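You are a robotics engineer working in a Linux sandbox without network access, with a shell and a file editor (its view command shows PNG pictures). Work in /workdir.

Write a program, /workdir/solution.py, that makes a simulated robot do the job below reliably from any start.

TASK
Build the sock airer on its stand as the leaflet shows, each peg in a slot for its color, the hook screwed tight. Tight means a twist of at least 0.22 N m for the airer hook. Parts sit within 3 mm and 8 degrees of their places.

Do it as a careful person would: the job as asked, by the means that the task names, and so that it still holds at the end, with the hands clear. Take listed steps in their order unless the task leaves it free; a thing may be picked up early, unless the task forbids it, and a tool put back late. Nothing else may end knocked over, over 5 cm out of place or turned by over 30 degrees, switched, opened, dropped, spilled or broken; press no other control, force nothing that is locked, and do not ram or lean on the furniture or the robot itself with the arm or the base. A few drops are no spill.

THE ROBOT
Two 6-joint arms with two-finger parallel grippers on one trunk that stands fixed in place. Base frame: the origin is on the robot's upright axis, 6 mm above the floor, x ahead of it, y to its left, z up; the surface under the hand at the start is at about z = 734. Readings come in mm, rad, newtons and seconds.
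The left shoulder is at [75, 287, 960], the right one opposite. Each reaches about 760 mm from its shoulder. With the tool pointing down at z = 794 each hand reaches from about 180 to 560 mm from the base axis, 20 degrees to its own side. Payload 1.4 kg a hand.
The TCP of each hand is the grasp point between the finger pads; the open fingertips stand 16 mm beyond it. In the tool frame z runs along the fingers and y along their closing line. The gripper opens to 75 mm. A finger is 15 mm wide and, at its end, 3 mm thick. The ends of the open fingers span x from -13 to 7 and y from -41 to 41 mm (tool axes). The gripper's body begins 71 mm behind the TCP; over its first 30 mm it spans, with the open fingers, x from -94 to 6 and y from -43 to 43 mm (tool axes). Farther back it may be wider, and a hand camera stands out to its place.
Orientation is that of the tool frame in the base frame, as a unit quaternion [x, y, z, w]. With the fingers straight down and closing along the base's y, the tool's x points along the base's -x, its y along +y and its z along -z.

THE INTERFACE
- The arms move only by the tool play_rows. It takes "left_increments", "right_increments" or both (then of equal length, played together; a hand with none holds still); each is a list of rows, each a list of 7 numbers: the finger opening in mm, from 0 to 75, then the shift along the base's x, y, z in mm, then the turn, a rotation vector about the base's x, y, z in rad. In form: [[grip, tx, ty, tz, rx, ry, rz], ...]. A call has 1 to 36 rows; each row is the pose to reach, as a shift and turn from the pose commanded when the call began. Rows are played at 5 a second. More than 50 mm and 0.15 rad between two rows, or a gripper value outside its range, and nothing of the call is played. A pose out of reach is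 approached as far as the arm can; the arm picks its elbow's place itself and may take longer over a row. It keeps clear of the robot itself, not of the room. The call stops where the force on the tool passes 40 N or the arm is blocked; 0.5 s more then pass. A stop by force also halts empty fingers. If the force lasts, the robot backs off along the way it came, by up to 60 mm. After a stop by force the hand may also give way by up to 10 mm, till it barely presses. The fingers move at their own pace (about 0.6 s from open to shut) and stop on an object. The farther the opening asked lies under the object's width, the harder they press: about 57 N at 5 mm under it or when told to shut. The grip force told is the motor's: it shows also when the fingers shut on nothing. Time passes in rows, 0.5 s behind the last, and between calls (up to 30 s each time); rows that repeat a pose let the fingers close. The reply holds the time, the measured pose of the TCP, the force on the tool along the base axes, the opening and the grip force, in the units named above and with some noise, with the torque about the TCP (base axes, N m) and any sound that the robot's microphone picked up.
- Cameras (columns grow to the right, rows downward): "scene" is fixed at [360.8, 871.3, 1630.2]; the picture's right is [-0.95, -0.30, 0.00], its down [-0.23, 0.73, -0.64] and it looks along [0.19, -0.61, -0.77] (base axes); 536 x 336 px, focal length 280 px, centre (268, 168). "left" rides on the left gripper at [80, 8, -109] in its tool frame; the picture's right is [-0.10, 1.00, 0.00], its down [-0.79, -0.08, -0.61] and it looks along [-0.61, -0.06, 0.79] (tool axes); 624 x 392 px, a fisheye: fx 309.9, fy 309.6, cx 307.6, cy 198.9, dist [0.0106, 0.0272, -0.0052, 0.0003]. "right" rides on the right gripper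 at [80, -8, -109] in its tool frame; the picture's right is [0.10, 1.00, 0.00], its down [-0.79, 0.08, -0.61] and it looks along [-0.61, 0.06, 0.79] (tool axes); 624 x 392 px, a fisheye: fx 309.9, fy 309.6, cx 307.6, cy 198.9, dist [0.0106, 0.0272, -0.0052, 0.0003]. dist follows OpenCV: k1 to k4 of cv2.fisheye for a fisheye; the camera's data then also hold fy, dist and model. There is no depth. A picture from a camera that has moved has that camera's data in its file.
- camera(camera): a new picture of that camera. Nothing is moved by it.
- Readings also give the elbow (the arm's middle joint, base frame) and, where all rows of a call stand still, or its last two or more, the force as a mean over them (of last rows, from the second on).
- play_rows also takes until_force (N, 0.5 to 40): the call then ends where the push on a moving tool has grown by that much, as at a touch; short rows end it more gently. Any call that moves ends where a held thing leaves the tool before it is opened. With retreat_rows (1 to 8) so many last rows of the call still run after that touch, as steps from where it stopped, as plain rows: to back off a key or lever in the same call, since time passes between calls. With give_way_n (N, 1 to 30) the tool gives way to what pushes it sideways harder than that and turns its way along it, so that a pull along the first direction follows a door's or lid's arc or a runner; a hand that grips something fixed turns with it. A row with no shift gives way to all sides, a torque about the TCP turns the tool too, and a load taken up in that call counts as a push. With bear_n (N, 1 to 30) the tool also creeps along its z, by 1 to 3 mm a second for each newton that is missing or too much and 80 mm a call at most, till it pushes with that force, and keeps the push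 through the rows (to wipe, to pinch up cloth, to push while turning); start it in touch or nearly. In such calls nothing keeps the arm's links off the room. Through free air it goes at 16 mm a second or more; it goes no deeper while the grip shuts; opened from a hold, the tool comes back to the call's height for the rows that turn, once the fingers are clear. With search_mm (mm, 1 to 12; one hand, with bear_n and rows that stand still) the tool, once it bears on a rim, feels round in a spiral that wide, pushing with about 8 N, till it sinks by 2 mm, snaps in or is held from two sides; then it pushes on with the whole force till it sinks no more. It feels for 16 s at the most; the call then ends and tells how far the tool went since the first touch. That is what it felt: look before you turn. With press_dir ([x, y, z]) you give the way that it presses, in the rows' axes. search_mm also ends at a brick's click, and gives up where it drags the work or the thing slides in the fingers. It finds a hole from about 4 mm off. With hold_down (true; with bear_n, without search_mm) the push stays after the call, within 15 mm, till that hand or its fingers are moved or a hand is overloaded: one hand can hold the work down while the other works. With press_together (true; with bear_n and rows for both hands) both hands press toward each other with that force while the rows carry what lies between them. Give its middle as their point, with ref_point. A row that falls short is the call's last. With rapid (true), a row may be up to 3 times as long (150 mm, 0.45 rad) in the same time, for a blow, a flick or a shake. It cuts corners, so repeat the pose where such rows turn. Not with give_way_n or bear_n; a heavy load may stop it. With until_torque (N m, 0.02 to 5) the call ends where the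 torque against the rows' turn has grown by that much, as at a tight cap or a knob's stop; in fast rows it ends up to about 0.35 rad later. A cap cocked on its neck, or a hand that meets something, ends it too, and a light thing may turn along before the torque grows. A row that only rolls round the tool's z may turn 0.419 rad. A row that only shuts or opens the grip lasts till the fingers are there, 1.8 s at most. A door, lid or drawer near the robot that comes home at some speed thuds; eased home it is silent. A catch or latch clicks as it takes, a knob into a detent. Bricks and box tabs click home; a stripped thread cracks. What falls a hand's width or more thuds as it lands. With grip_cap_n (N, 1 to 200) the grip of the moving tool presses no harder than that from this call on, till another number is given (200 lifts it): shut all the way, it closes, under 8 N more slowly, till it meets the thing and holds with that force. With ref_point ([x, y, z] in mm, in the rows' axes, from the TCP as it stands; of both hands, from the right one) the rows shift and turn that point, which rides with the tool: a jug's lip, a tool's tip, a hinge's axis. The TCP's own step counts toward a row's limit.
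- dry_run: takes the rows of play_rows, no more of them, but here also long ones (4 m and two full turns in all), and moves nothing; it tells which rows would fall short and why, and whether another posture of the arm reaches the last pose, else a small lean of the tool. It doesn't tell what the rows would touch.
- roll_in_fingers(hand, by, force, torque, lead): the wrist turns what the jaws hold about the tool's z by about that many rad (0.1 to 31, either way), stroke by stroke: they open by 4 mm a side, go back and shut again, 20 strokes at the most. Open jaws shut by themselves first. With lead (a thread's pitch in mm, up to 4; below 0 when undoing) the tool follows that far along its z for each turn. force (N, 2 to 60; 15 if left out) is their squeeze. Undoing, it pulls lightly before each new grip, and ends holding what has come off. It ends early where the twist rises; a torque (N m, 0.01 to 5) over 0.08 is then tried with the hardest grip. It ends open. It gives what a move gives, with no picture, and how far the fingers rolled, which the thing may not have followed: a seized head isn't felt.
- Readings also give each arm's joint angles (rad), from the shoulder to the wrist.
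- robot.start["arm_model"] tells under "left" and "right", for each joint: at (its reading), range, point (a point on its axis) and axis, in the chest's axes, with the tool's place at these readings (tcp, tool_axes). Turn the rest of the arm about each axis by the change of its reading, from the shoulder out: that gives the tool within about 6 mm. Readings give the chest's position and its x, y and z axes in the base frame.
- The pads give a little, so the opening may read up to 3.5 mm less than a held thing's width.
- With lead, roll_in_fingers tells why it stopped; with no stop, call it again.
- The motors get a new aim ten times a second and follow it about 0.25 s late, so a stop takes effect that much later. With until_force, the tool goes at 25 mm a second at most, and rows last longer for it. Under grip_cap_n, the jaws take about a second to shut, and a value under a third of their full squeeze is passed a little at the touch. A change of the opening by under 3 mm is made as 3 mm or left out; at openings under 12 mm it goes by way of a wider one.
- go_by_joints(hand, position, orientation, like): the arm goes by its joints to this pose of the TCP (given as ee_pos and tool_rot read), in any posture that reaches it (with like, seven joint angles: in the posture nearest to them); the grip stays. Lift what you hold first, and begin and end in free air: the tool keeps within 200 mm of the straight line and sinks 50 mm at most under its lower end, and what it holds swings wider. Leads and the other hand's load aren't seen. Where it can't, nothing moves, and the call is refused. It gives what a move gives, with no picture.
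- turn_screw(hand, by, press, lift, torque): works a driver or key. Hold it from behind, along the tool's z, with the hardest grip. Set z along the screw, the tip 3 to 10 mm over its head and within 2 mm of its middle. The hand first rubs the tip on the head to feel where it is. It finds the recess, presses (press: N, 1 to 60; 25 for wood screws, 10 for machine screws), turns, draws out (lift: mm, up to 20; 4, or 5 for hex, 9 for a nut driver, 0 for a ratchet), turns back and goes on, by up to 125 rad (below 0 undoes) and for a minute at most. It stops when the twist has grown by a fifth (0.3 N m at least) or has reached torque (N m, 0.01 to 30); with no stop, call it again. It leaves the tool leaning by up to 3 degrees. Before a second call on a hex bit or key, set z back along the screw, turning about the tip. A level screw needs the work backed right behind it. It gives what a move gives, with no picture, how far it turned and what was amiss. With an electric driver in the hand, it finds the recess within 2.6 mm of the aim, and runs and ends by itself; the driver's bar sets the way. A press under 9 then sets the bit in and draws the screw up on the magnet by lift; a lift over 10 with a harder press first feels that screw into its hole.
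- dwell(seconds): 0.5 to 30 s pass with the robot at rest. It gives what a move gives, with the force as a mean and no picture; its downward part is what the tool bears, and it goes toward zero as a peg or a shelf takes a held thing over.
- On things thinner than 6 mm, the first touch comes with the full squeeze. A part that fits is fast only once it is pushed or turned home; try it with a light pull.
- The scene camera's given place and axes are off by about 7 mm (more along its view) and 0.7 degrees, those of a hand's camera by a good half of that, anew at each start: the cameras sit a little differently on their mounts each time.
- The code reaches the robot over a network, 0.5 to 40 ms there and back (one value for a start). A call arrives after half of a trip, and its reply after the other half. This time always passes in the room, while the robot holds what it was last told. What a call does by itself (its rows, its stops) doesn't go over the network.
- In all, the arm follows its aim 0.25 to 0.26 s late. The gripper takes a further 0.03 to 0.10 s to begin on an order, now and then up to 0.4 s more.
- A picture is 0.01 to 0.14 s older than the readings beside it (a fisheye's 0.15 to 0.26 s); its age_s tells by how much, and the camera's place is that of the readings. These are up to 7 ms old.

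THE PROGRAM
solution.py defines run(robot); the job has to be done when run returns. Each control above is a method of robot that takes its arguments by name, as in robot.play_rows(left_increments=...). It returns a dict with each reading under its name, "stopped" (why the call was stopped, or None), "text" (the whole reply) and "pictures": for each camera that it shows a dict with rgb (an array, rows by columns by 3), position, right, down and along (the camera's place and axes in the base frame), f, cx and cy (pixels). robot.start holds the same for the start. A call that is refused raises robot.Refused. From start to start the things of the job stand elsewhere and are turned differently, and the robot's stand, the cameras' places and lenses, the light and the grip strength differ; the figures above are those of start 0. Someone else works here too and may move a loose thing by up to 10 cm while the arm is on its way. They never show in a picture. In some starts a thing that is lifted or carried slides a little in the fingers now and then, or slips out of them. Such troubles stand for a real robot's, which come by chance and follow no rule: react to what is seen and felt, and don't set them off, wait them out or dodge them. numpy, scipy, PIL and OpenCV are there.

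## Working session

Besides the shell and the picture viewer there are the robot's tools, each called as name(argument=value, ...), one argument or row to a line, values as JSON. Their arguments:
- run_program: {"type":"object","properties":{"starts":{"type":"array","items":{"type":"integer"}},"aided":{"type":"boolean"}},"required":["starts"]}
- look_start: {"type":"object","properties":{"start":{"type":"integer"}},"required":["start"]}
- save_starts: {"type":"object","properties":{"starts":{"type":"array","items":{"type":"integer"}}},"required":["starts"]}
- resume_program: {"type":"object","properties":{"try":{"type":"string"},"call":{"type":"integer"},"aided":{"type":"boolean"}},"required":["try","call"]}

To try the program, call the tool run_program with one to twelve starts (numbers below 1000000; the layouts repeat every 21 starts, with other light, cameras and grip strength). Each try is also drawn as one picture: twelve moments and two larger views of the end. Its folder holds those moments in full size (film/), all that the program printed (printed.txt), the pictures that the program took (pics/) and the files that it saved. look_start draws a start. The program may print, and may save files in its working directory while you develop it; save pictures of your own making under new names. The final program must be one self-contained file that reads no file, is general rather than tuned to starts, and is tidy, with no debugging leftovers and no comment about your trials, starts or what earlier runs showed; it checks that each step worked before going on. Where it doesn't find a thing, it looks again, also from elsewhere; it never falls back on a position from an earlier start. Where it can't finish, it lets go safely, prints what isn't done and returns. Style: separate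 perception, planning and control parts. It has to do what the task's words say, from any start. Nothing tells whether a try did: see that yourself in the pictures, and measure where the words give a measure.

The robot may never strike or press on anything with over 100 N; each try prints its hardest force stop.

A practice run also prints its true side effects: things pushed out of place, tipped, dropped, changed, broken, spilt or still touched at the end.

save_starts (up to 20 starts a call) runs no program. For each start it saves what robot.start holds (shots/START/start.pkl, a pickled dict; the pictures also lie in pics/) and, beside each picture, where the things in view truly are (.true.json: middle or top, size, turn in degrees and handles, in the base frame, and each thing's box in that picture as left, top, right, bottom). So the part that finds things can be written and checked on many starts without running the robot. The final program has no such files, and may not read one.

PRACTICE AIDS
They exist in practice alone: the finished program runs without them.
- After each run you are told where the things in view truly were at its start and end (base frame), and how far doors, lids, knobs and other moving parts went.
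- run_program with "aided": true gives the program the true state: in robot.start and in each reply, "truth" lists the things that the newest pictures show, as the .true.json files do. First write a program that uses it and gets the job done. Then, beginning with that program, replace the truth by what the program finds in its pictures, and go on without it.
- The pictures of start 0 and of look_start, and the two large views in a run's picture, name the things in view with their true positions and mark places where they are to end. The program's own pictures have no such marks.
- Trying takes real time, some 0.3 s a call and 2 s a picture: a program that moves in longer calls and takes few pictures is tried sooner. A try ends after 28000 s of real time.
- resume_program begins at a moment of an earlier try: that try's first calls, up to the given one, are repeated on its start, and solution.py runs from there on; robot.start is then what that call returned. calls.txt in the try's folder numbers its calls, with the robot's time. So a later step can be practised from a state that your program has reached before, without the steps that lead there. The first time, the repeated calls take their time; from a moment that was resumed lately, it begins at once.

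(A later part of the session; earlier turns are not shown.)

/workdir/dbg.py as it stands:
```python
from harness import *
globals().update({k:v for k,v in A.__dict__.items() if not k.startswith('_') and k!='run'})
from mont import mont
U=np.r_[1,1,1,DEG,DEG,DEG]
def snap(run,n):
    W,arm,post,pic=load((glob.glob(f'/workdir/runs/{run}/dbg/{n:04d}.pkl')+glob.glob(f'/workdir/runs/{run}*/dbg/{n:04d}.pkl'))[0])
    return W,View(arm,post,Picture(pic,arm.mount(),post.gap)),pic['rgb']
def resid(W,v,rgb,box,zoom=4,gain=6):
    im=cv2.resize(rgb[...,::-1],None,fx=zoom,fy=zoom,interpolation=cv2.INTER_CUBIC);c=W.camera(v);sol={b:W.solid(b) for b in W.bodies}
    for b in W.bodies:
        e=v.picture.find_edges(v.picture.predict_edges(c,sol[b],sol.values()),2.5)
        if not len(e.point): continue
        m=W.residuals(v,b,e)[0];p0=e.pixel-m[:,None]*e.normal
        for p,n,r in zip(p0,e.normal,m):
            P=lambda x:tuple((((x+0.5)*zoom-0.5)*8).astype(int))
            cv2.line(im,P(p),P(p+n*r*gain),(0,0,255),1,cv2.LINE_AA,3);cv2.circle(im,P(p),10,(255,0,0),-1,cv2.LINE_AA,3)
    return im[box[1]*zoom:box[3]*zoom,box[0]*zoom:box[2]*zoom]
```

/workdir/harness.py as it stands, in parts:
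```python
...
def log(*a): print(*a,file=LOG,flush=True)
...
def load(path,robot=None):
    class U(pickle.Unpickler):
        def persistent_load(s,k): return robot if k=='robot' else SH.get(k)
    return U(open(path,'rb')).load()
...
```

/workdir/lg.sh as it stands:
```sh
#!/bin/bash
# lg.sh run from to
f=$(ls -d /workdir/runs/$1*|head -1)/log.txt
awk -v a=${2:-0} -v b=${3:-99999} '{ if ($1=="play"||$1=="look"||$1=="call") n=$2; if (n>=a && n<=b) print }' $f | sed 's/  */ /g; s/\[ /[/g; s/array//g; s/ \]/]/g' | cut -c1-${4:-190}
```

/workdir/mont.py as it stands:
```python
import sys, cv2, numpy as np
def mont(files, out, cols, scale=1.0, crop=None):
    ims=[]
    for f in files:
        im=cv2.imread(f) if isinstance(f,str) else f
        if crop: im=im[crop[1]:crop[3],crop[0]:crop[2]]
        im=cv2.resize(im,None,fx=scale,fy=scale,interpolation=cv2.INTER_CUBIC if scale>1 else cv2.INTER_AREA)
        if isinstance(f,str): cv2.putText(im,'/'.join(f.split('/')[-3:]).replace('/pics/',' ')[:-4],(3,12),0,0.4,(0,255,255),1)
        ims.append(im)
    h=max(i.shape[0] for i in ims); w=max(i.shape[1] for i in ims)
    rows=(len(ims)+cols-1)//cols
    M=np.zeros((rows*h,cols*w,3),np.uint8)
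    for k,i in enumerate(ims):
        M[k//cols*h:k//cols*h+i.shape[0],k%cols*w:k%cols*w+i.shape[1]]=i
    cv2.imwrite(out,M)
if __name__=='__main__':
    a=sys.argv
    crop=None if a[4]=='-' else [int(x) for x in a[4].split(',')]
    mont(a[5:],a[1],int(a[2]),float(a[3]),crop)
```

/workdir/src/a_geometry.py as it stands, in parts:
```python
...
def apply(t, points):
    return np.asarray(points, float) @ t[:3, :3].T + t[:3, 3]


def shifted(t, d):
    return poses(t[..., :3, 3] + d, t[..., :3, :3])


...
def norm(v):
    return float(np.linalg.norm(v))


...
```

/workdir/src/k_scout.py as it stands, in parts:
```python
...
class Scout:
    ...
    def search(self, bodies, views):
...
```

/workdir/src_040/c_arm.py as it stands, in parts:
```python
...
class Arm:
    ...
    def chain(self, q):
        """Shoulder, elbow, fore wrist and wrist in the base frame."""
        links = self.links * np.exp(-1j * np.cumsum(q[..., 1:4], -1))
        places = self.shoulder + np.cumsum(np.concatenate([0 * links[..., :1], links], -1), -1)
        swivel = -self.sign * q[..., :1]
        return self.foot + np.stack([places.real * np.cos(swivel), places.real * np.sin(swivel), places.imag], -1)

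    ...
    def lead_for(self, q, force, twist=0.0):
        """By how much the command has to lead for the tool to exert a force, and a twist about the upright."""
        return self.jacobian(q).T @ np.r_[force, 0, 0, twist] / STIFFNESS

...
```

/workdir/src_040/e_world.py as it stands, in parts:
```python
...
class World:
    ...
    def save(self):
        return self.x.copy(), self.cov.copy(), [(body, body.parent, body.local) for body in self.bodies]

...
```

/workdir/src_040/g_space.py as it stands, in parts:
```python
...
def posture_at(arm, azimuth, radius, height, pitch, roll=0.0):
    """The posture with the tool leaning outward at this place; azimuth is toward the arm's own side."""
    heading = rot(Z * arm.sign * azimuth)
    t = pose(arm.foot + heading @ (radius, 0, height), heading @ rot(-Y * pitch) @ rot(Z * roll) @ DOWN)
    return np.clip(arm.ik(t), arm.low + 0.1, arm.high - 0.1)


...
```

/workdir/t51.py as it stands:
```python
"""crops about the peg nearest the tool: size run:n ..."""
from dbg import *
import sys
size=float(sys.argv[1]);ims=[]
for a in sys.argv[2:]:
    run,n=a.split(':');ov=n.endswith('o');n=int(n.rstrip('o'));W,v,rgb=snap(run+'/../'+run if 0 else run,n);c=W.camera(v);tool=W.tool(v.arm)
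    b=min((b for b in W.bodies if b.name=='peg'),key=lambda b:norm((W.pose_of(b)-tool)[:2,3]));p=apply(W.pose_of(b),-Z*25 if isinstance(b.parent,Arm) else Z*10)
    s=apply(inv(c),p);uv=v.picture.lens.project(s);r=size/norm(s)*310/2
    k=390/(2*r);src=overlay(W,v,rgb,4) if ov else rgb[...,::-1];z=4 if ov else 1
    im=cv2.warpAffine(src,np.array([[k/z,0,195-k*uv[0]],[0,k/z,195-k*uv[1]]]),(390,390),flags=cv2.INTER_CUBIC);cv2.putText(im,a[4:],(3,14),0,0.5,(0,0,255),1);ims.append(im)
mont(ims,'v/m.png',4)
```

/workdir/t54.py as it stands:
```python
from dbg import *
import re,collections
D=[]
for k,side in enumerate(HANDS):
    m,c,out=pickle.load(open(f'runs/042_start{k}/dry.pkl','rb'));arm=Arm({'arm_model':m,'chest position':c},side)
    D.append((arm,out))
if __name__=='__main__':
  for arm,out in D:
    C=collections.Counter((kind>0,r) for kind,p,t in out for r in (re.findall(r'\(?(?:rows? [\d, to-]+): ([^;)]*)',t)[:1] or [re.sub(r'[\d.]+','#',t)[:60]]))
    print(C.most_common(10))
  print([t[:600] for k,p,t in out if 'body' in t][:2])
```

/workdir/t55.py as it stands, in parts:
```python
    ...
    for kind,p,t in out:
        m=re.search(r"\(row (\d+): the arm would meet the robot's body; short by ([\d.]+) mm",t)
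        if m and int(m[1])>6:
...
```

View /workdir/v/m.png

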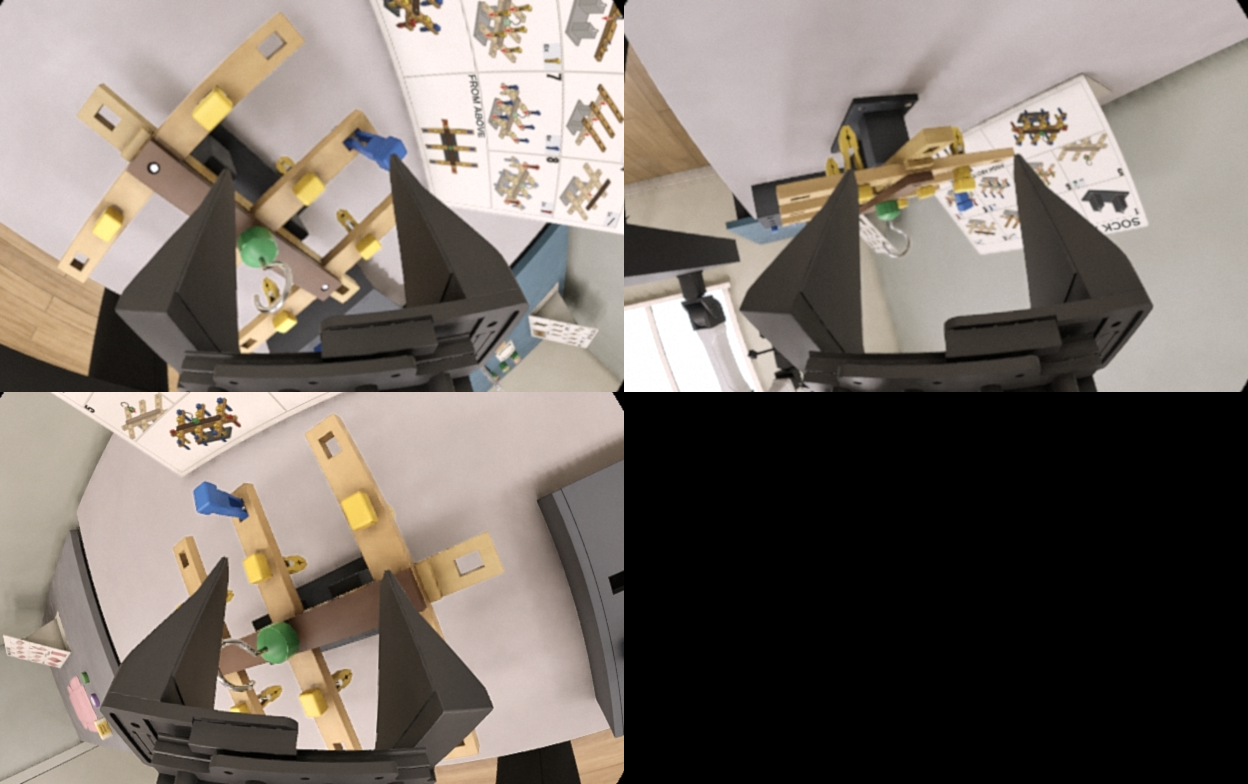

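```bash
cd /workdir && cat > t56.py <<'EOF'
from t54 import *
from scipy.optimize import least_squares
arm=D[0][0];d=np.load('v/sc.npz');B,OK=d['B'],d['OK'][::3]
G=np.array([(-44,0,-122),(-82,36,-84),(-82,-36,-84),(-6,36,-84),(-6,-36,-84),(86,9,-117),(0,15,8),(0,-15,8)]);gi=[2,3,3,4,4,5,6,6]
def pts(q):
    T=arm.fk(q);C=arm.chain(q);return np.concatenate([C[:,2:],T[:,None,:3,3]+np.einsum('nij,kj->nki',T[:,:3,:3],G)],1),C
idx=np.r_[0,1,gi]
def dist(P,C,x):
    a,b,zl,zh,rc,zc,ru,rp,mx,rm=x[7:]
    def sd(e): return np.linalg.norm(np.maximum(e,0),axis=-1)+np.minimum(e.max(-1),0)
    slab=sd(np.abs(P-(0,0,(zl+zh)/2))-(a,b,(zh-zl)/2))
    base=sd(np.stack([np.linalg.norm((P-arm.foot)[...,:2],axis=-1)-rc,np.abs(P[...,2]-(zc+880)/2)-(zc-880)/2],-1))
    u=(C[:,1]-C[:,0])[:,None];s=np.clip(((P-C[:,:1])*u).sum(-1)/264**2,0,1);upper=np.linalg.norm(P-C[:,:1]-s[...,None]*u,axis=-1)-ru
    ped=sd(np.stack([np.linalg.norm(P[...,:2],axis=-1)-rp,P[...,2]-880],-1));mast=np.linalg.norm(P[...,:2]-(mx,0),axis=-1)-rm
    return np.stack([slab,base,upper,ped,mast],-1)-x[idx][None,:,None]
PB,PO=pts(B),pts(OK)
x0=np.r_[35,35,40,16,16,21,8,172,400,840,900,50,990,40,80,0,30.]
def res(x): return np.r_[dist(*PB,x).min((1,2)),np.minimum(0,dist(*PO,x).min((1,2))),0.3*(x-x0)]
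x=least_squares(res,x0,loss='soft_l1',f_scale=5).x;print(x)
e=dist(*PB,x);c=e.min((1,2));print(np.percentile(c,[1,10,50,90,97,99,100]),np.percentile(dist(*PO,x).min((1,2)),[0,.1,1]))
w=e.reshape(len(B),-1).argmin(1);print(np.bincount(w,minlength=50).reshape(10,5).T)
for i in np.argsort(-c)[:60:5]: print('%.0f'%c[i],divmod(w[i],5),np.degrees(B[i]).round(),PB[0][i][[1,7,8]].round().tolist())
for a in '041_start2:573',:
    pass
EOF
python3 t56.py
```

```text
[   5.6   -2.6  -11.9   -8.4  -10.7  -19.3  -11.1  199.7  468.7  761.8  889.7   95.1 1021.5   80.7   80.   223.2   17.7]
[-21.4 -10.6   0.4  10.1  16.4  21.6  51.4] [-29.5 -14.6  -1. ]
[[ 84  91   3  46 101 155 198 456 219 225]
 [  5  16   0   4   9  40  42 125  17  18]
 [  3   8   0   1   0  35  37 247  12  21]
 [  0   0   0   0   0   0   0   0   0   0]
 [ 11   5   1   3   2   2   2   1   4   1]]
51 (np.int64(7), np.int64(2)) [ 99.  -8. 118.  65. 140.  16.] [[23.0, 61.0, 1121.0], [62.0, 179.0, 1057.0], [163.0, 78.0, 1007.0]]
28 (np.int64(4), np.int64(0)) [ 96.  16. 128.   5. 154. -55.] [[27.0, -22.0, 985.0], [129.0, 66.0, 1019.0], [201.0, -47.0, 947.0]]
25 (np.int64(7), np.int64(0)) [-92. -20. 158.   5.  58.   5.] [[55.0, 482.0, 1005.0], [85.0, 402.0, 895.0], [136.0, 539.0, 854.0]]
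23 (np.int64(5), np.int64(0)) [-51. -11. 151.  25.  71.  25.] [[181.0, 448.0, 995.0], [158.0, 325.0, 935.0], [226.0, 405.0, 826.0]]
22 (np.int64(7), np.int64(2)) [ 99. -11. 122.  77. 130.   7.] [[26.0, 94.0, 1117.0], [74.0, 222.0, 1091.0], [153.0, 135.0, 996.0]]
21 (np.int64(6), np.int64(0)) [ 39.  47. 116.  52.  79. -39.] [[292.0, 111.0, 862.0], [251.0, 244.0, 863.0], [199.0, 192.0, 730.0]]
20 (np.int64(8), np.int64(0)) [-54.   4. 138.  49.  80.  67.] [[192.0, 480.0, 996.0], [254.0, 356.0, 980.0], [209.0, 392.0, 840.0]]
20 (np.int64(8), np.int64(0)) [ 19. -28. 157.  44. 112. 101.] [[185.0, 258.0, 1013.0], [179.0, 153.0, 921.0], [208.0, 275.0, 834.0]]
20 (np.int64(7), np.int64(0)) [-85. -45. 166.   4.  47. -16.] [[71.0, 434.0, 1028.0], [72.0, 417.0, 890.0], [179.0, 521.0, 913.0]]
19 (np.int64(0), np.int64(1)) [-73. -30. 168.   8.  36. -99.] [[100.0, 432.0, 984.0], [95.0, 534.0, 890.0], [239.0, 486.0, 883.0]]
18 (np.int64(5), np.int64(1)) [ 27. -38. 162.  37. 113.  70.] [[165.0, 246.0, 1011.0], [106.0, 174.0, 906.0], [207.0, 263.0, 836.0]]
17 (np.int64(9), np.int64(2)) [  21.  -43.  134.   84.   77. -109.] [[145.0, 267.0, 1133.0], [237.0, 346.0, 1063.0], [185.0, 249.0, 958.0]]
```

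```bash
cd /workdir && cat > t56.py <<'EOF'
from t54 import *
from scipy.optimize import least_squares
arm=D[0][0];d=np.load('v/sc.npz');B,OK=d['B'],d['OK'][::6];B=B[B[:,0]<75*DEG];OK=OK[OK[:,0]<75*DEG]
def pts(q): return arm.fk(q),arm.chain(q)
def dist(T,C,x):
    a,b,zl,zh,rc,zc,ru,r0,r1=x[:9];G=x[9:].reshape(-1,4)
    P=np.concatenate([C[:,2:],T[:,None,:3,3]+np.einsum('nij,kj->nki',T[:,:3,:3],G[:,:3])],1)
    def sd(e): return np.linalg.norm(np.maximum(e,0),axis=-1)+np.minimum(e.max(-1),0)
    slab=sd(np.abs(P-(0,0,(zl+zh)/2))-(a,b,(zh-zl)/2))
    base=sd(np.stack([np.linalg.norm((P-arm.foot)[...,:2],axis=-1),np.abs(P[...,2]-(zc+880)/2)-(zc-880)/2],-1))-rc
    u=(C[:,1]-C[:,0])[:,None];s=np.clip(((P-C[:,:1])*u).sum(-1)/264**2,0,1);upper=np.linalg.norm(P-C[:,:1]-s[...,None]*u,axis=-1)-ru
    return np.stack([slab,base,upper],-1)-np.r_[r0,r1,G[:,3]][None,:,None]
PB,PO=pts(B),pts(OK)
x=x0=np.r_[172,440,800,870,60,990,50,35,35, -44,0,-100,40, -80,30,-84,20, -80,-30,-84,20, 86,9,-117,21, 0,20,8,15, 0,-20,8,15, -10,40,-84,16,-10,-40,-84,16.]
for tau in (8,3,0.5):
    def sm(P,x): e=dist(*P,x).reshape(len(P[0]),-1);w=np.exp(-(e-e.min(1,keepdims=True))/tau);return (e*w).sum(1)/w.sum(1)
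    x=least_squares(lambda x:np.r_[sm(PB,x),np.minimum(0,sm(PO,x)),0.2*(x-x0)],x,loss='soft_l1',f_scale=4,max_nfev=25).x
print(x[:9],'\n',x[9:].reshape(-1,4))
e=dist(*PB,x);c=e.min((1,2));print(np.percentile(c,[1,10,50,90,97,99,100]),np.percentile(dist(*PO,x).min((1,2)),[0,.1,1]))
w=e.reshape(len(B),-1).argmin(1);print(np.bincount(w,minlength=30).reshape(10,3).T);np.save('v/scx.npy',x)
W,v,_=snap('041_start2',573);q=v.posture.q;print(np.degrees(q))
for f in (0,5,10,15,25):
    e=dist(*pts((q+v.arm.lead_for(q,-Z*f)+v.arm.ik(shifted(v.arm.fk(q),-Z*50))-q)[None]),x)[0];print(f,e.min(),np.unravel_index(e.argmin(),e.shape))
EOF
python3 t56.py; ./lg.sh 041_start2 568 590 130 | grep -v "^ truth" | sed 's/ tw [^ ]*//; s/ tool / /' | cut -c1-120
```

```text
[151.1 421.5 802.1 851.8  37.1 966.3  33.   57.9  46.9] 
 [[ -27.5    0.1  -80.4   52.9]
 [ -60.4   47.3  -56.2   34.9]
 [ -76.6  -43.9  -61.7   36.2]
 [  84.6    7.6 -122.5   29.5]
 [  -1.8   37.8    5.2   24.6]
 [  -2.1  -36.     1.8   26.3]
 [ -10.2   43.4  -57.    37.8]
 [  -9.   -46.   -53.8   35.2]]
[-10.6  -4.1   0.1   4.1   7.1  10.7  22.5] [-36.4  -6.1  -0.8]
[[ 99  98  30  51 103 491 164 178 184 195]
 [  0   0   0   0   0  50   2   0   0   0]
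 [  8  15   7   5   6 291  13  12  83  92]]
[ 58.3  54.7  48.4  34.4  71.1 -21.4]
0 125.54252647524717 (np.int64(9), np.int64(0))
5 109.50023503538284 (np.int64(9), np.int64(0))
10 98.46904275319326 (np.int64(9), np.int64(0))
15 87.98863578870277 (np.int64(9), np.int64(0))
25 69.76930781921837 (np.int64(9), np.int64(0))
 play 568 1 0.7s [343.3 -236.8 820.2] f [0.7 -0.8 -0.5] F [-3.2 4.7 0.6] gap 26.6 
 play 569 1 0.9s [343.5 -236.6 820.] f [0.6 -0.5 -0.2] F [2.5 -3.8 -0.4] gap 26.6 
 play 570 1 0.7s [345.8 -235.9 820.5] f [0.4 -0.4 -0.1] F [0. -0.6 0.5] gap 26.6 
 play 571 3 1.4s [346.1 -236.3 820.9] f [0.6 -0.3 -0.2] F [-0.1 0.1 -0.3] gap 14.4 
 play 572 10 2.6s [345.5 -240.8 908.1] f [0.2 -0.1 0.7] F [-3.4 5.2 -0.6] gap 14.4 
 look 573 l 0.97 
 grip True 1.6 px [-0.4 0.3 0.3 0.3 -1.1 -0.3]
 play 574 24 5.6s [359.7 249.6 936.5] f [1.8 0.3 -1.8] F [0. 0.1 0.3] gap 14.4 
 look 575 l 0.82 cross:71/0.80/20/0.75 d1.4
 grip True 1.9 px [-0.3 0.1 -1.5 0.1 1.2 0.1]
 play 576 3 1.6s [358.6 251.4 916.6] f [1.1 0.5 -1.1] F [0.9 -0.8 0.7] gap 14.4 
 look 577 l 0.80 cross:74/0.70/15/0.47 d0.8
 grip True 0.5 px [0.2 -0.1 -0.4 -0.3 -0.2 0.3]
 play 578 1 1.1s [359.9 251.5 911.9] f [-0.2 0.5 0.6] F [0.7 -0.3 0.6] gap 14.4 
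 play 579 1 0.7s [359.9 251.5 911.9] f [0.6 0.5 -0.] F [-0.1 -0.3 1.1] gap 14.4 
 play 580 1 0.7s [360.8 251.3 911.7] f [-0. 0.6 0.7] F [0.1 0.1 0.] gap 14.4 
 play 581 1 0.8s [360.9 252. 910.] f [0.3 0.4 0.3] F [-0.9 0.1 -0.2] gap 14.4 
 play 582 1 0.7s [360.7 251.2 908.] f [0.7 0.5 -0.2] F [0.2 0.2 0.1] gap 14.4 
 play 583 4 1.3s [360.5 250.7 893.5] f [1.3 0.1 -2.5] F [-0.2 -0.1 1.7] gap 14.4 
entry -17.3 [-0. -0.5]
 play 584 4 1.3s [358.8 251.5 881.] f [0.5 0.1 -3.2] F [0. -0.4 3.4] gap 14.4 
 play 585 3 1.1s [358.5 251.4 868.2] f [1.1 0.1 -4.5] F [2. -0.8 2.9] gap 14.4 
 play 586 3 1.2s [358.2 251. 855.] f [0.6 0.2 -5.2] F [1.6 0.8 2.8] gap 14.4 
 play 587 3 1.1s [358.2 250.3 849.7] f [9.2 0.3 -16.6] F [-12. 1.7 20.5] gap 14.4 
 call 588 play_rows None left hand out of reach, approached as far as the arm can: row 2 (row 2: the arm would meet the 
PRINT 588 Trying again: out of reach
 play 589 4 1.3s [355.6 251.5 868.4] f [-11.5 0. 15.7] F [7.2 -0.8 -5.2] gap 14.4 
route peg 1.6 [('left', '44', 'w14', ([-11.3, -0.6, 15.7]), ([371.9, 251.9, 837.1]), 0.0)]
 play 590 6 1.8s [322.2 258.3 907.1] f [6.8 -0.2 0.1] F [-1.7 -0.7 9.] gap 14.4 
```

```bash
cd /workdir && cat > t57.py <<'EOF'
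from t54 import *
src=open('t56.py').read();arm=D[0][0];exec(src[src.index('def pts'):src.index('PB,PO')]);x=np.load('v/scx.npy')
for run,n,dz,F in (('041_start2',577,-67,(9.2,0.3,-16.6)),('041_start0',1234,-50,(2.5,-.4,-5.8)),('041_start0',1234,-60,(4,-.8,-26))):
  W,v,_=snap(run,n);a=v.arm;q=a.ik(shifted(a.fk(v.posture.q),Z*dz));print(np.degrees(q),a.fk(q)[:3,3])
  for f in (0,1):
    aim=q+a.lead_for(q,np.array(F)*f);e=dist(*pts(aim[None]),x)[0];print('  ',f,np.degrees(aim),a.fk(aim)[:3,3],'%.0f'%e.min(),np.unravel_index(e.argmin(),e.shape))
for a,out in D:
  for kind,p,t in out:
    m=re.search(r"\(row (\d+): the arm would meet the robot's body",t)
    if m:
        q=p[int(m[1])-1]
        if -5<q[0]/DEG<30 and abs(q[4]/DEG-90)<25 and abs(q[5]/DEG)<35 and arm.fk(q)[2,2]>-0.9: print(np.degrees(q).round(),arm.fk(q)[:3,3],apply(arm.fk(q),(85,8,-122)))
EOF
python3 t57.py
```

```text
[ 14.7  -6.9 153.6  -8.9 102.7  12. ] [358.4 250.3 845. ]
   0 [ 14.7  -6.9 153.6  -8.9 102.7  12. ] [358.4 250.3 845. ] 36 (np.int64(5), np.int64(0))
   1 [ 14.3  -4.3 154.9  -7.1 102.3  12.1] [337.7 256.4 821.8] 17 (np.int64(5), np.int64(0))
[ 10.2  15.8 114.1  13.7  91.1   2.2] [479.2 226.2 883.7]
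   0 [ 10.2  15.8 114.1  13.7  91.1   2.2] [479.2 226.2 883.7] 157 (np.int64(0), np.int64(2))
   1 [ 10.2  17.3 114.9  14.1  91.1   2.2] [470.9 227.7 867.7] 157 (np.int64(0), np.int64(2))
[ 10.2  16.8 115.3  11.5  91.1   2.2] [479.2 226.2 873.7]
   0 [ 10.2  16.8 115.3  11.5  91.1   2.2] [479.2 226.2 873.7] 156 (np.int64(0), np.int64(2))
   1 [ 10.2  24.1 120.4  22.3  90.8   2.2] [385.3 242.  792.3] 103 (np.int64(5), np.int64(0))
[ 16.  31. 139.  37.  92. -32.] [179.9 297.4 759.4] [187.5 343.6 900.8]
[ -1. -76. 166.  32. 105. -18.] [240.4 359.3 925.2] [ 91.5 357.6 926.7]
[ 15.  13. 135.  53.  67.   1.] [173.9 202.5 844.1] [149.7 264.7 977.2]
[ 16.  16. 160. -28.  70.  -3.] [290.  178.9 752.7] [178.7 264.4 802.4]
[ -5.  19. 129.  66.  87.  -1.] [174.9 302.2 859.6] [ 171.7  317.  1007.7]
[ 16.  47. 139.  26. 103. -27.] [160.7 329.5 714.8] [173.9 344.4 862.3]
[  3.  33. 150.  18. 107.  -9.] [152.  350.5 733.6] [116.6 337.  877.6]
[ 21.  28. 124.  60.  68.   3.] [178.  184.8 836.5] [184.6 235.4 976.4]
[ 23.  24. 126.  56.  69.  -0.] [184.5 184.4 833.5] [179.3 242.1 970.7]
[  3.  -9. 135.  79. 104. -15.] [137.2 346.1 932.1] [ 117.7  346.7 1079.7]
[ 13.  21. 137.  49. 101.  35.] [178.1 279.1 803.5] [149.  220.5 937.3]
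[ 15.  12. 137.  73.  67.   7.] [110.9 214.  900.6] [ 133.9  254.8 1041.9]
[ 30.  29. 123.  61.  90.   2.] [189.7 224.8 824. ] [186.7 232.6 972.7]
[ 12. -49. 153.  30.  76. -11.] [260.7 223.1 935.1] [137.  303.9 954.1]
[  6.  51. 171. -87.  73. -19.] [297.6 240.5 704.6] [175.1 322.4 726.2]
[  8.  11. 156.  -8. 108.   8.] [289.6 311.  757.9] [164.3 288.8 835.3]
[ 23. -52. 152.  59. 110. -19.] [182.6 323.9 912.1] [  71.5  363.  1003.2]
[  3. -60. 155.  49.  68. -35.] [207.6 253.1 915.8] [105.4 355.  952.3]
[ -4.  33. 168. -55.  80.  33.] [287.1 264.5 713.4] [156.5 237.4 779.5]
[ 28.  27. 125.  56.  80.  16.] [178.1 192.2 819.1] [168.5 202.6 967.3]
[ 23. -68. 137.  76.  95. -23.] [149.6 295.2 981.6] [  40.8  375.7 1043.5]
[  2.   8. 136.  60.  70.  23.] [182.2 222.2 870.4] [ 156.6  240.4 1015.9]
[ -2.  35. 139.  35.  88.  22.] [168.1 280.3 750.6] [155.8 260.8 897.7]
[ -3.  -3. 168. -25. 108.  23.] [304.7 350.6 792.6] [177.6 279.6 823.9]
[ 12.   6. 137.  65. 104.  29.] [159.8 298.1 868.1] [ 128.3  241.9 1002.4]
[  4.  19. 137.  73.  66.  26.] [123.1 209.9 897. ] [ 165.5  230.1 1038.3]
[ 13.  68. 120.  39. 114.   7.] [161.8 341.2 685.4] [173.5 285.6 823. ]
[ 15.  35. 155. -36.  71.  26.] [288.3 165.6 706.8] [167.6 208.5 782.7]
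[ 26. -71. 142.  45.  95.  16.] [ 222.8  223.7 1036. ] [  80.7  262.3 1014. ]
[  1.  55. 174. -85.  92. -25.] [263.8 321.5 689.1] [131.4 362.6 743.7]
[ 13. -61. 149.  38. 112.  -6.] [258.6 321.8 983.3] [109.8 324.9 987.9]
[ 14. -48. 168.  22. 112.  12.] [244.6 307.6 859.1] [100.7 287.5 891.4]
[ -4. -44. 138.  61.  72.   8.] [207.3 252.5 965.9] [  78.5  277.8 1036.1]
[ 17. -36. 163.  23. 114.  19.] [244.8 300.  853.1] [107.2 270.6 901.7]
[ 15.  18. 133.  83.  71.  19.] [107.2 217.6 925.1] [ 159.   224.  1064.6]
[  7.  22. 142.  36.  65. -13.] [178.  224.9 783.5] [145.1 304.9 904.7]
[ 19.  14. 133.  66. 110.  18.] [174.5 309.  868.2] [ 144.1  256.  1004. ]
```

```bash
cd /workdir && ./lg.sh 041_start25 74 99 130 | grep -v "^ truth" | sed 's/ tw [^ ]*//; s/ tool / /' | cut -c1-100;  ./lg.sh 041_start25 220 229 130 | grep -v "^ truth" | sed 's/ tw [^ ]*//; s/ tool / /' | cut -c1-100; grep -o "out of reach.*" runs/042_start*/log.txt | cut -c1-200; cat >> t57.py <<'EOF'
print('park',dist(*pts(posture_at(arm,65*DEG,270,1030,8*DEG)[None]),x).min())
EOF
python3 t57.py | tail -1
```

```text
 look 74 r 0.91 
 play 76 39 9.6s [99.2 -93.5 984.7] f [-0.4 0.3 0.] F [0.8 0.1 2.5] gap 74.5 
 look 77 r 0.58 
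 call 78 play_rows None right hand out of reach, approached as far as the arm can: row 29 (row 29: t
PRINT 78 Trying again: out of reach
 play 79 9 2.5s [33.8 -63. 1000.5] f [0.9 -0.5 1.6] F [0.3 -0.1 0.7] gap 74.5 
 look 80 r 0.81 
 play 81 23 5.4s [127.7 -43.5 985.3] f [0.6 -0.1 0.] F [0.2 -0.2 -0.5] gap 74.5 
 look 82 r 0.96 
 play 83 33 7.3s [182.2 -534.2 1025.9] f [0.1 0.1 0.] F [0.7 -1.2 1.6] gap 74.5 
 play 84 27 77.5s [50. 106.9 997.3] f [-0.1 -0.1 -1.7] F [-0.1 -0.5 1.2] gap 75.0 
 look 85 l 0.89 
 call 86 play_rows None left hand out of reach, approached as far as the arm can: row 1 (row 1: the 
PRINT 86 Trying again: out of reach
 play 87 2 1.1s [49.5 107.5 996.7] f [0.1 0. -0.5] F [-0.8 -0.9 0.5] gap 75.0 
 look 88 l 0.88 
 call 89 play_rows None left hand out of reach, approached as far as the arm can: row 1 (row 1: the 
PRINT 89 Trying again: out of reach
 play 90 2 1.2s [48.5 109.2 995.9] f [0.3 -0.1 0.6] F [-0.5 -0.3 -0.3] gap 75.0 
 look 91 l 0.89 
 play 92 13 3.5s [150.8 59.2 982.8] f [-0.3 0. 1.1] F [-0.8 0.7 0.8] gap 75.0 
 look 93 l 0.00 
 play 95 38 9.0s [178.3 535.7 1026.5] f [0.1 -0.1 -0.] F [0.1 0.5 -0.4] gap 75.0 
 play 96 24 28.5s [89. -58.9 995.6] f [-0.6 0.4 -0.4] F [1.8 0.1 0.9] gap 74.5 
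 look 97 r 0.90 
 call 98 play_rows None right hand out of reach, approached as far as the arm can: row 8 (row 8: the
PRINT 98 Trying again: out of reach
 play 99 7 2.2s [65.4 -58.8 999.2] f [0.8 -0.1 2.9] F [-0.7 -0.4 -0.9] gap 74.5 
 play 220 4 1.3s [454.8 -251. 861.9] f [0.3 0.2 1.9] F [-0.6 -0.9 -0.5] gap 0.0 
 look 221 r 0.86 
 play 222 31 7.5s [144. -95.1 983.6] f [-1. -1.8 1.8] F [0.3 -0.3 0.4] gap 74.9 
 look 223 r 0.98 
 call 224 play_rows None right hand out of reach, approached as far as the arm can: row 35 (row 35: 
PRINT 224 Trying again: out of reach
 call 225 play_rows None right hand out of reach, approached as far as the arm can: row 1 (row 1: th
PRINT 225 Trying again: out of reach
PRINT 225 STUCK out of reach
route peg 1.3 [('right', '12', 'w17', ([-2.6, 0. , 19.9]), ([420.2, -248.9, 810.]), 0.0)]
 call 226 play_rows None right hand out of reach, approached as far as the arm can: row 2 (row 2: th
PRINT 226 Trying again: out of reach
route peg 1.3 [('right', '12', 'w17', ([2.6, 0. , 19.9]), ([420.2, -248.9, 810.]), 0.0)]
 play 227 19 4.8s [359.9 -198. 862.2] f [0.5 0.2 -2.1] F [-1.6 -1.3 -0.1] gap 28.9 
 look 228 r 0.85 peg:14/0.93/9/0.89 d1.1
 play 229 2 1.3s [358.7 -200.1 841.4] f [0.4 0.2 -2.1] F [0.5 0.2 1.1] gap 28.9 
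park 77.82441686566159
```

```bash
cd /workdir && cat > t58.py <<'EOF'
import re,sys,glob,numpy as np
for run in sys.argv[1:]:
  seq=None;print(run)
  for l in open(glob.glob(f'/workdir/runs/{run}/log.txt')[0]):
    if l.startswith('entry'): seq=[]
    m=re.match(r'\s+play (\d+) .*tool \[(.*?)\] f \[(.*?)\] tw',l)
    if m and seq is not None: seq.append((int(m[1]),np.array(m[2].split(),float),np.array(m[3].split(),float)))
    m=re.match(r'left (\S+) at',l)
    if m and seq:
        z0=seq[-1][1][2]-float(m[1]);print(seq[0][0],seq[0][1][:2].round(),' '.join('%.0f:%.0f/%.0f'%(t[2]-z0,-f[2],np.hypot(*f[:2])) for _,t,f in seq));seq=None
EOF
python3 t58.py 041_start0 041_start2 041_start25; python3 - <<'EOF'
import sys;sys.path.insert(0,'/workdir')
from dbg import *
W,arm,post,pic=load('/workdir/runs/041_start0/dbg/1249.pkl')
T=pic['truth'];T=T.get('things',T) if isinstance(T,dict) else T
print([t for t in T if 'spine' in t['name']][0]);print([t['name'] for t in T][-3:],len(T));print([t for t in T if 'peg' in t['name']][-1])
EOF
python3 t51.py 130 041_start0:1204o 041_start0:1219 041_start0:1234o 041_start0:1249 041_start2:577o 041_start2:623 041_start0:1122o 041_start0:880o
```

```text
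041_start0
667 [517. 217.] 38:5/3 22:6/1 7:6/1 -4:9/2 -6:16/5
694 [625. 101.] 8:3/2 0:4/1
752 [632. 201.] 30:5/3 16:6/2 -0:6/0
827 [609.   3.] 32:3/2 24:3/1 16:4/1 5:5/1 -1:6/1
908 [514. 107.] 41:1/1 35:3/1 31:4/1 19:4/0 7:4/0 -2:4/1 -3:7/3 -8:10/2
942 [442.  24.] 39:3/2 30:5/1 18:5/1 6:6/0 -5:7/1 -8:11/3
979 [523. 217.] 38:4/1 24:5/0 12:4/0 0:6/0 -1:11/3
1014 [496.  19.] 39:3/1 32:4/1 21:6/1 8:6/0 -4:7/1 -7:10/2 -9:13/3
1085 [676.  94.] 8:2/1 -2:2/0
1175 [445.  26.] 37:2/1 29:4/1 21:5/0 8:5/0 -4:5/0 -8:8/1 -9:12/2
1210 [466. 225.] 36:3/1 25:4/0 22:10/5 20:16/5 12:22/4 7:31/7
1240 [464. 224.] 30:3/1 22:6/2 20:13/5 16:20/5 7:26/4
1354 [463. 124.] 9:-9/6 0:-4/4 -1:1/2 -1:1/2 -1:1/2 -2:1/3 -2:1/2 -2:1/2 -2:2/2 -2:2/2 -3:2/3 -3:2/2 -3:2/2 -3:2/2 -2:2/2 -3:2/2 -3:1/3 -3:1/3 -2:1/2 -2:2/2 -2:2/2 -3:1/2 -3:2/2 -2:1/3 -2:1/3
1435 [437.  27.] -6:3/6 -10:13/11
041_start2
446 [486. 158.] 39:3/1 28:3/0 18:4/0 6:3/0 -0:6/1 -3:11/2
476 [482. 253.] 32:3/1 19:4/0 6:3/0 -3:6/1 -6:12/3
514 [485.  60.] 39:4/1 27:5/0 16:6/0 11:8/1 9:11/2 4:14/1 -3:15/1 -5:18/2 -8:22/2
552 [366. 155.] 32:2/1 22:3/0 10:3/0 -1:3/1 -4:9/4
595 [376. 255.] 40:-4/13 41:-2/8 40:-5/10 40:-4/9 40:-4/9 40:-4/9 40:-3/8 40:-3/8 40:-4/9 39:-5/9 39:-5/9 38:-5/9 37:-4/8 37:-5/9 37:-5/9 36:-6/10 36:-5/9 36:-5/10 34:-6/10 34:-6/10 34:-7/11 32:-8/12 32:-7/11 30:-8/11 30:-7/11
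041_start25
347 [ 420. -253.] 52:5/2 51:8/2
551 [ 361. -207.] 34:1/0 21:1/0 9:0/1 -1:1/1 -2:4/2 -4:8/2 -4:12/2
643 [ 408. -145.] 36:0/1 24:1/0 11:0/1 1:0/1 0:3/2 0:6/2 -1:9/2
811 [ 474. -253.] 36:2/0 23:1/0 9:1/0 -2:1/0 -4:3/1 -4:5/1 -6:7/1 -6:10/1
882 [294. -90.] 34:3/0 18:2/0 5:3/0 2:11/2 0:21/2
937 [ 368. -257.] 34:1/1 22:2/0 9:2/1 0:5/1 -1:15/2
1038 [ 415. -201.] 34:1/0 22:1/0 10:1/0 4:2/0 3:3/1 2:6/2 1:7/2 1:9/2
{'name': 'airer spine', 'centre': [581.0, 110.0, 832.0], 'size': [334.0, 28.0, 47.0], 'yaw': -96.0, 'tilt': 0, 'foot_top_z': [809.0, 856.0]}
['blue hanging peg', 'blue hanging peg', 'blue hanging peg'] 16
{'name': 'blue hanging peg', 'centre': [451.0, -122.0, 777.0], 'size': [22.0, 16.0, 74.0], 'yaw': -96.0, 'tilt': 0, 'foot_top_z': [740.0, 814.0]}
```

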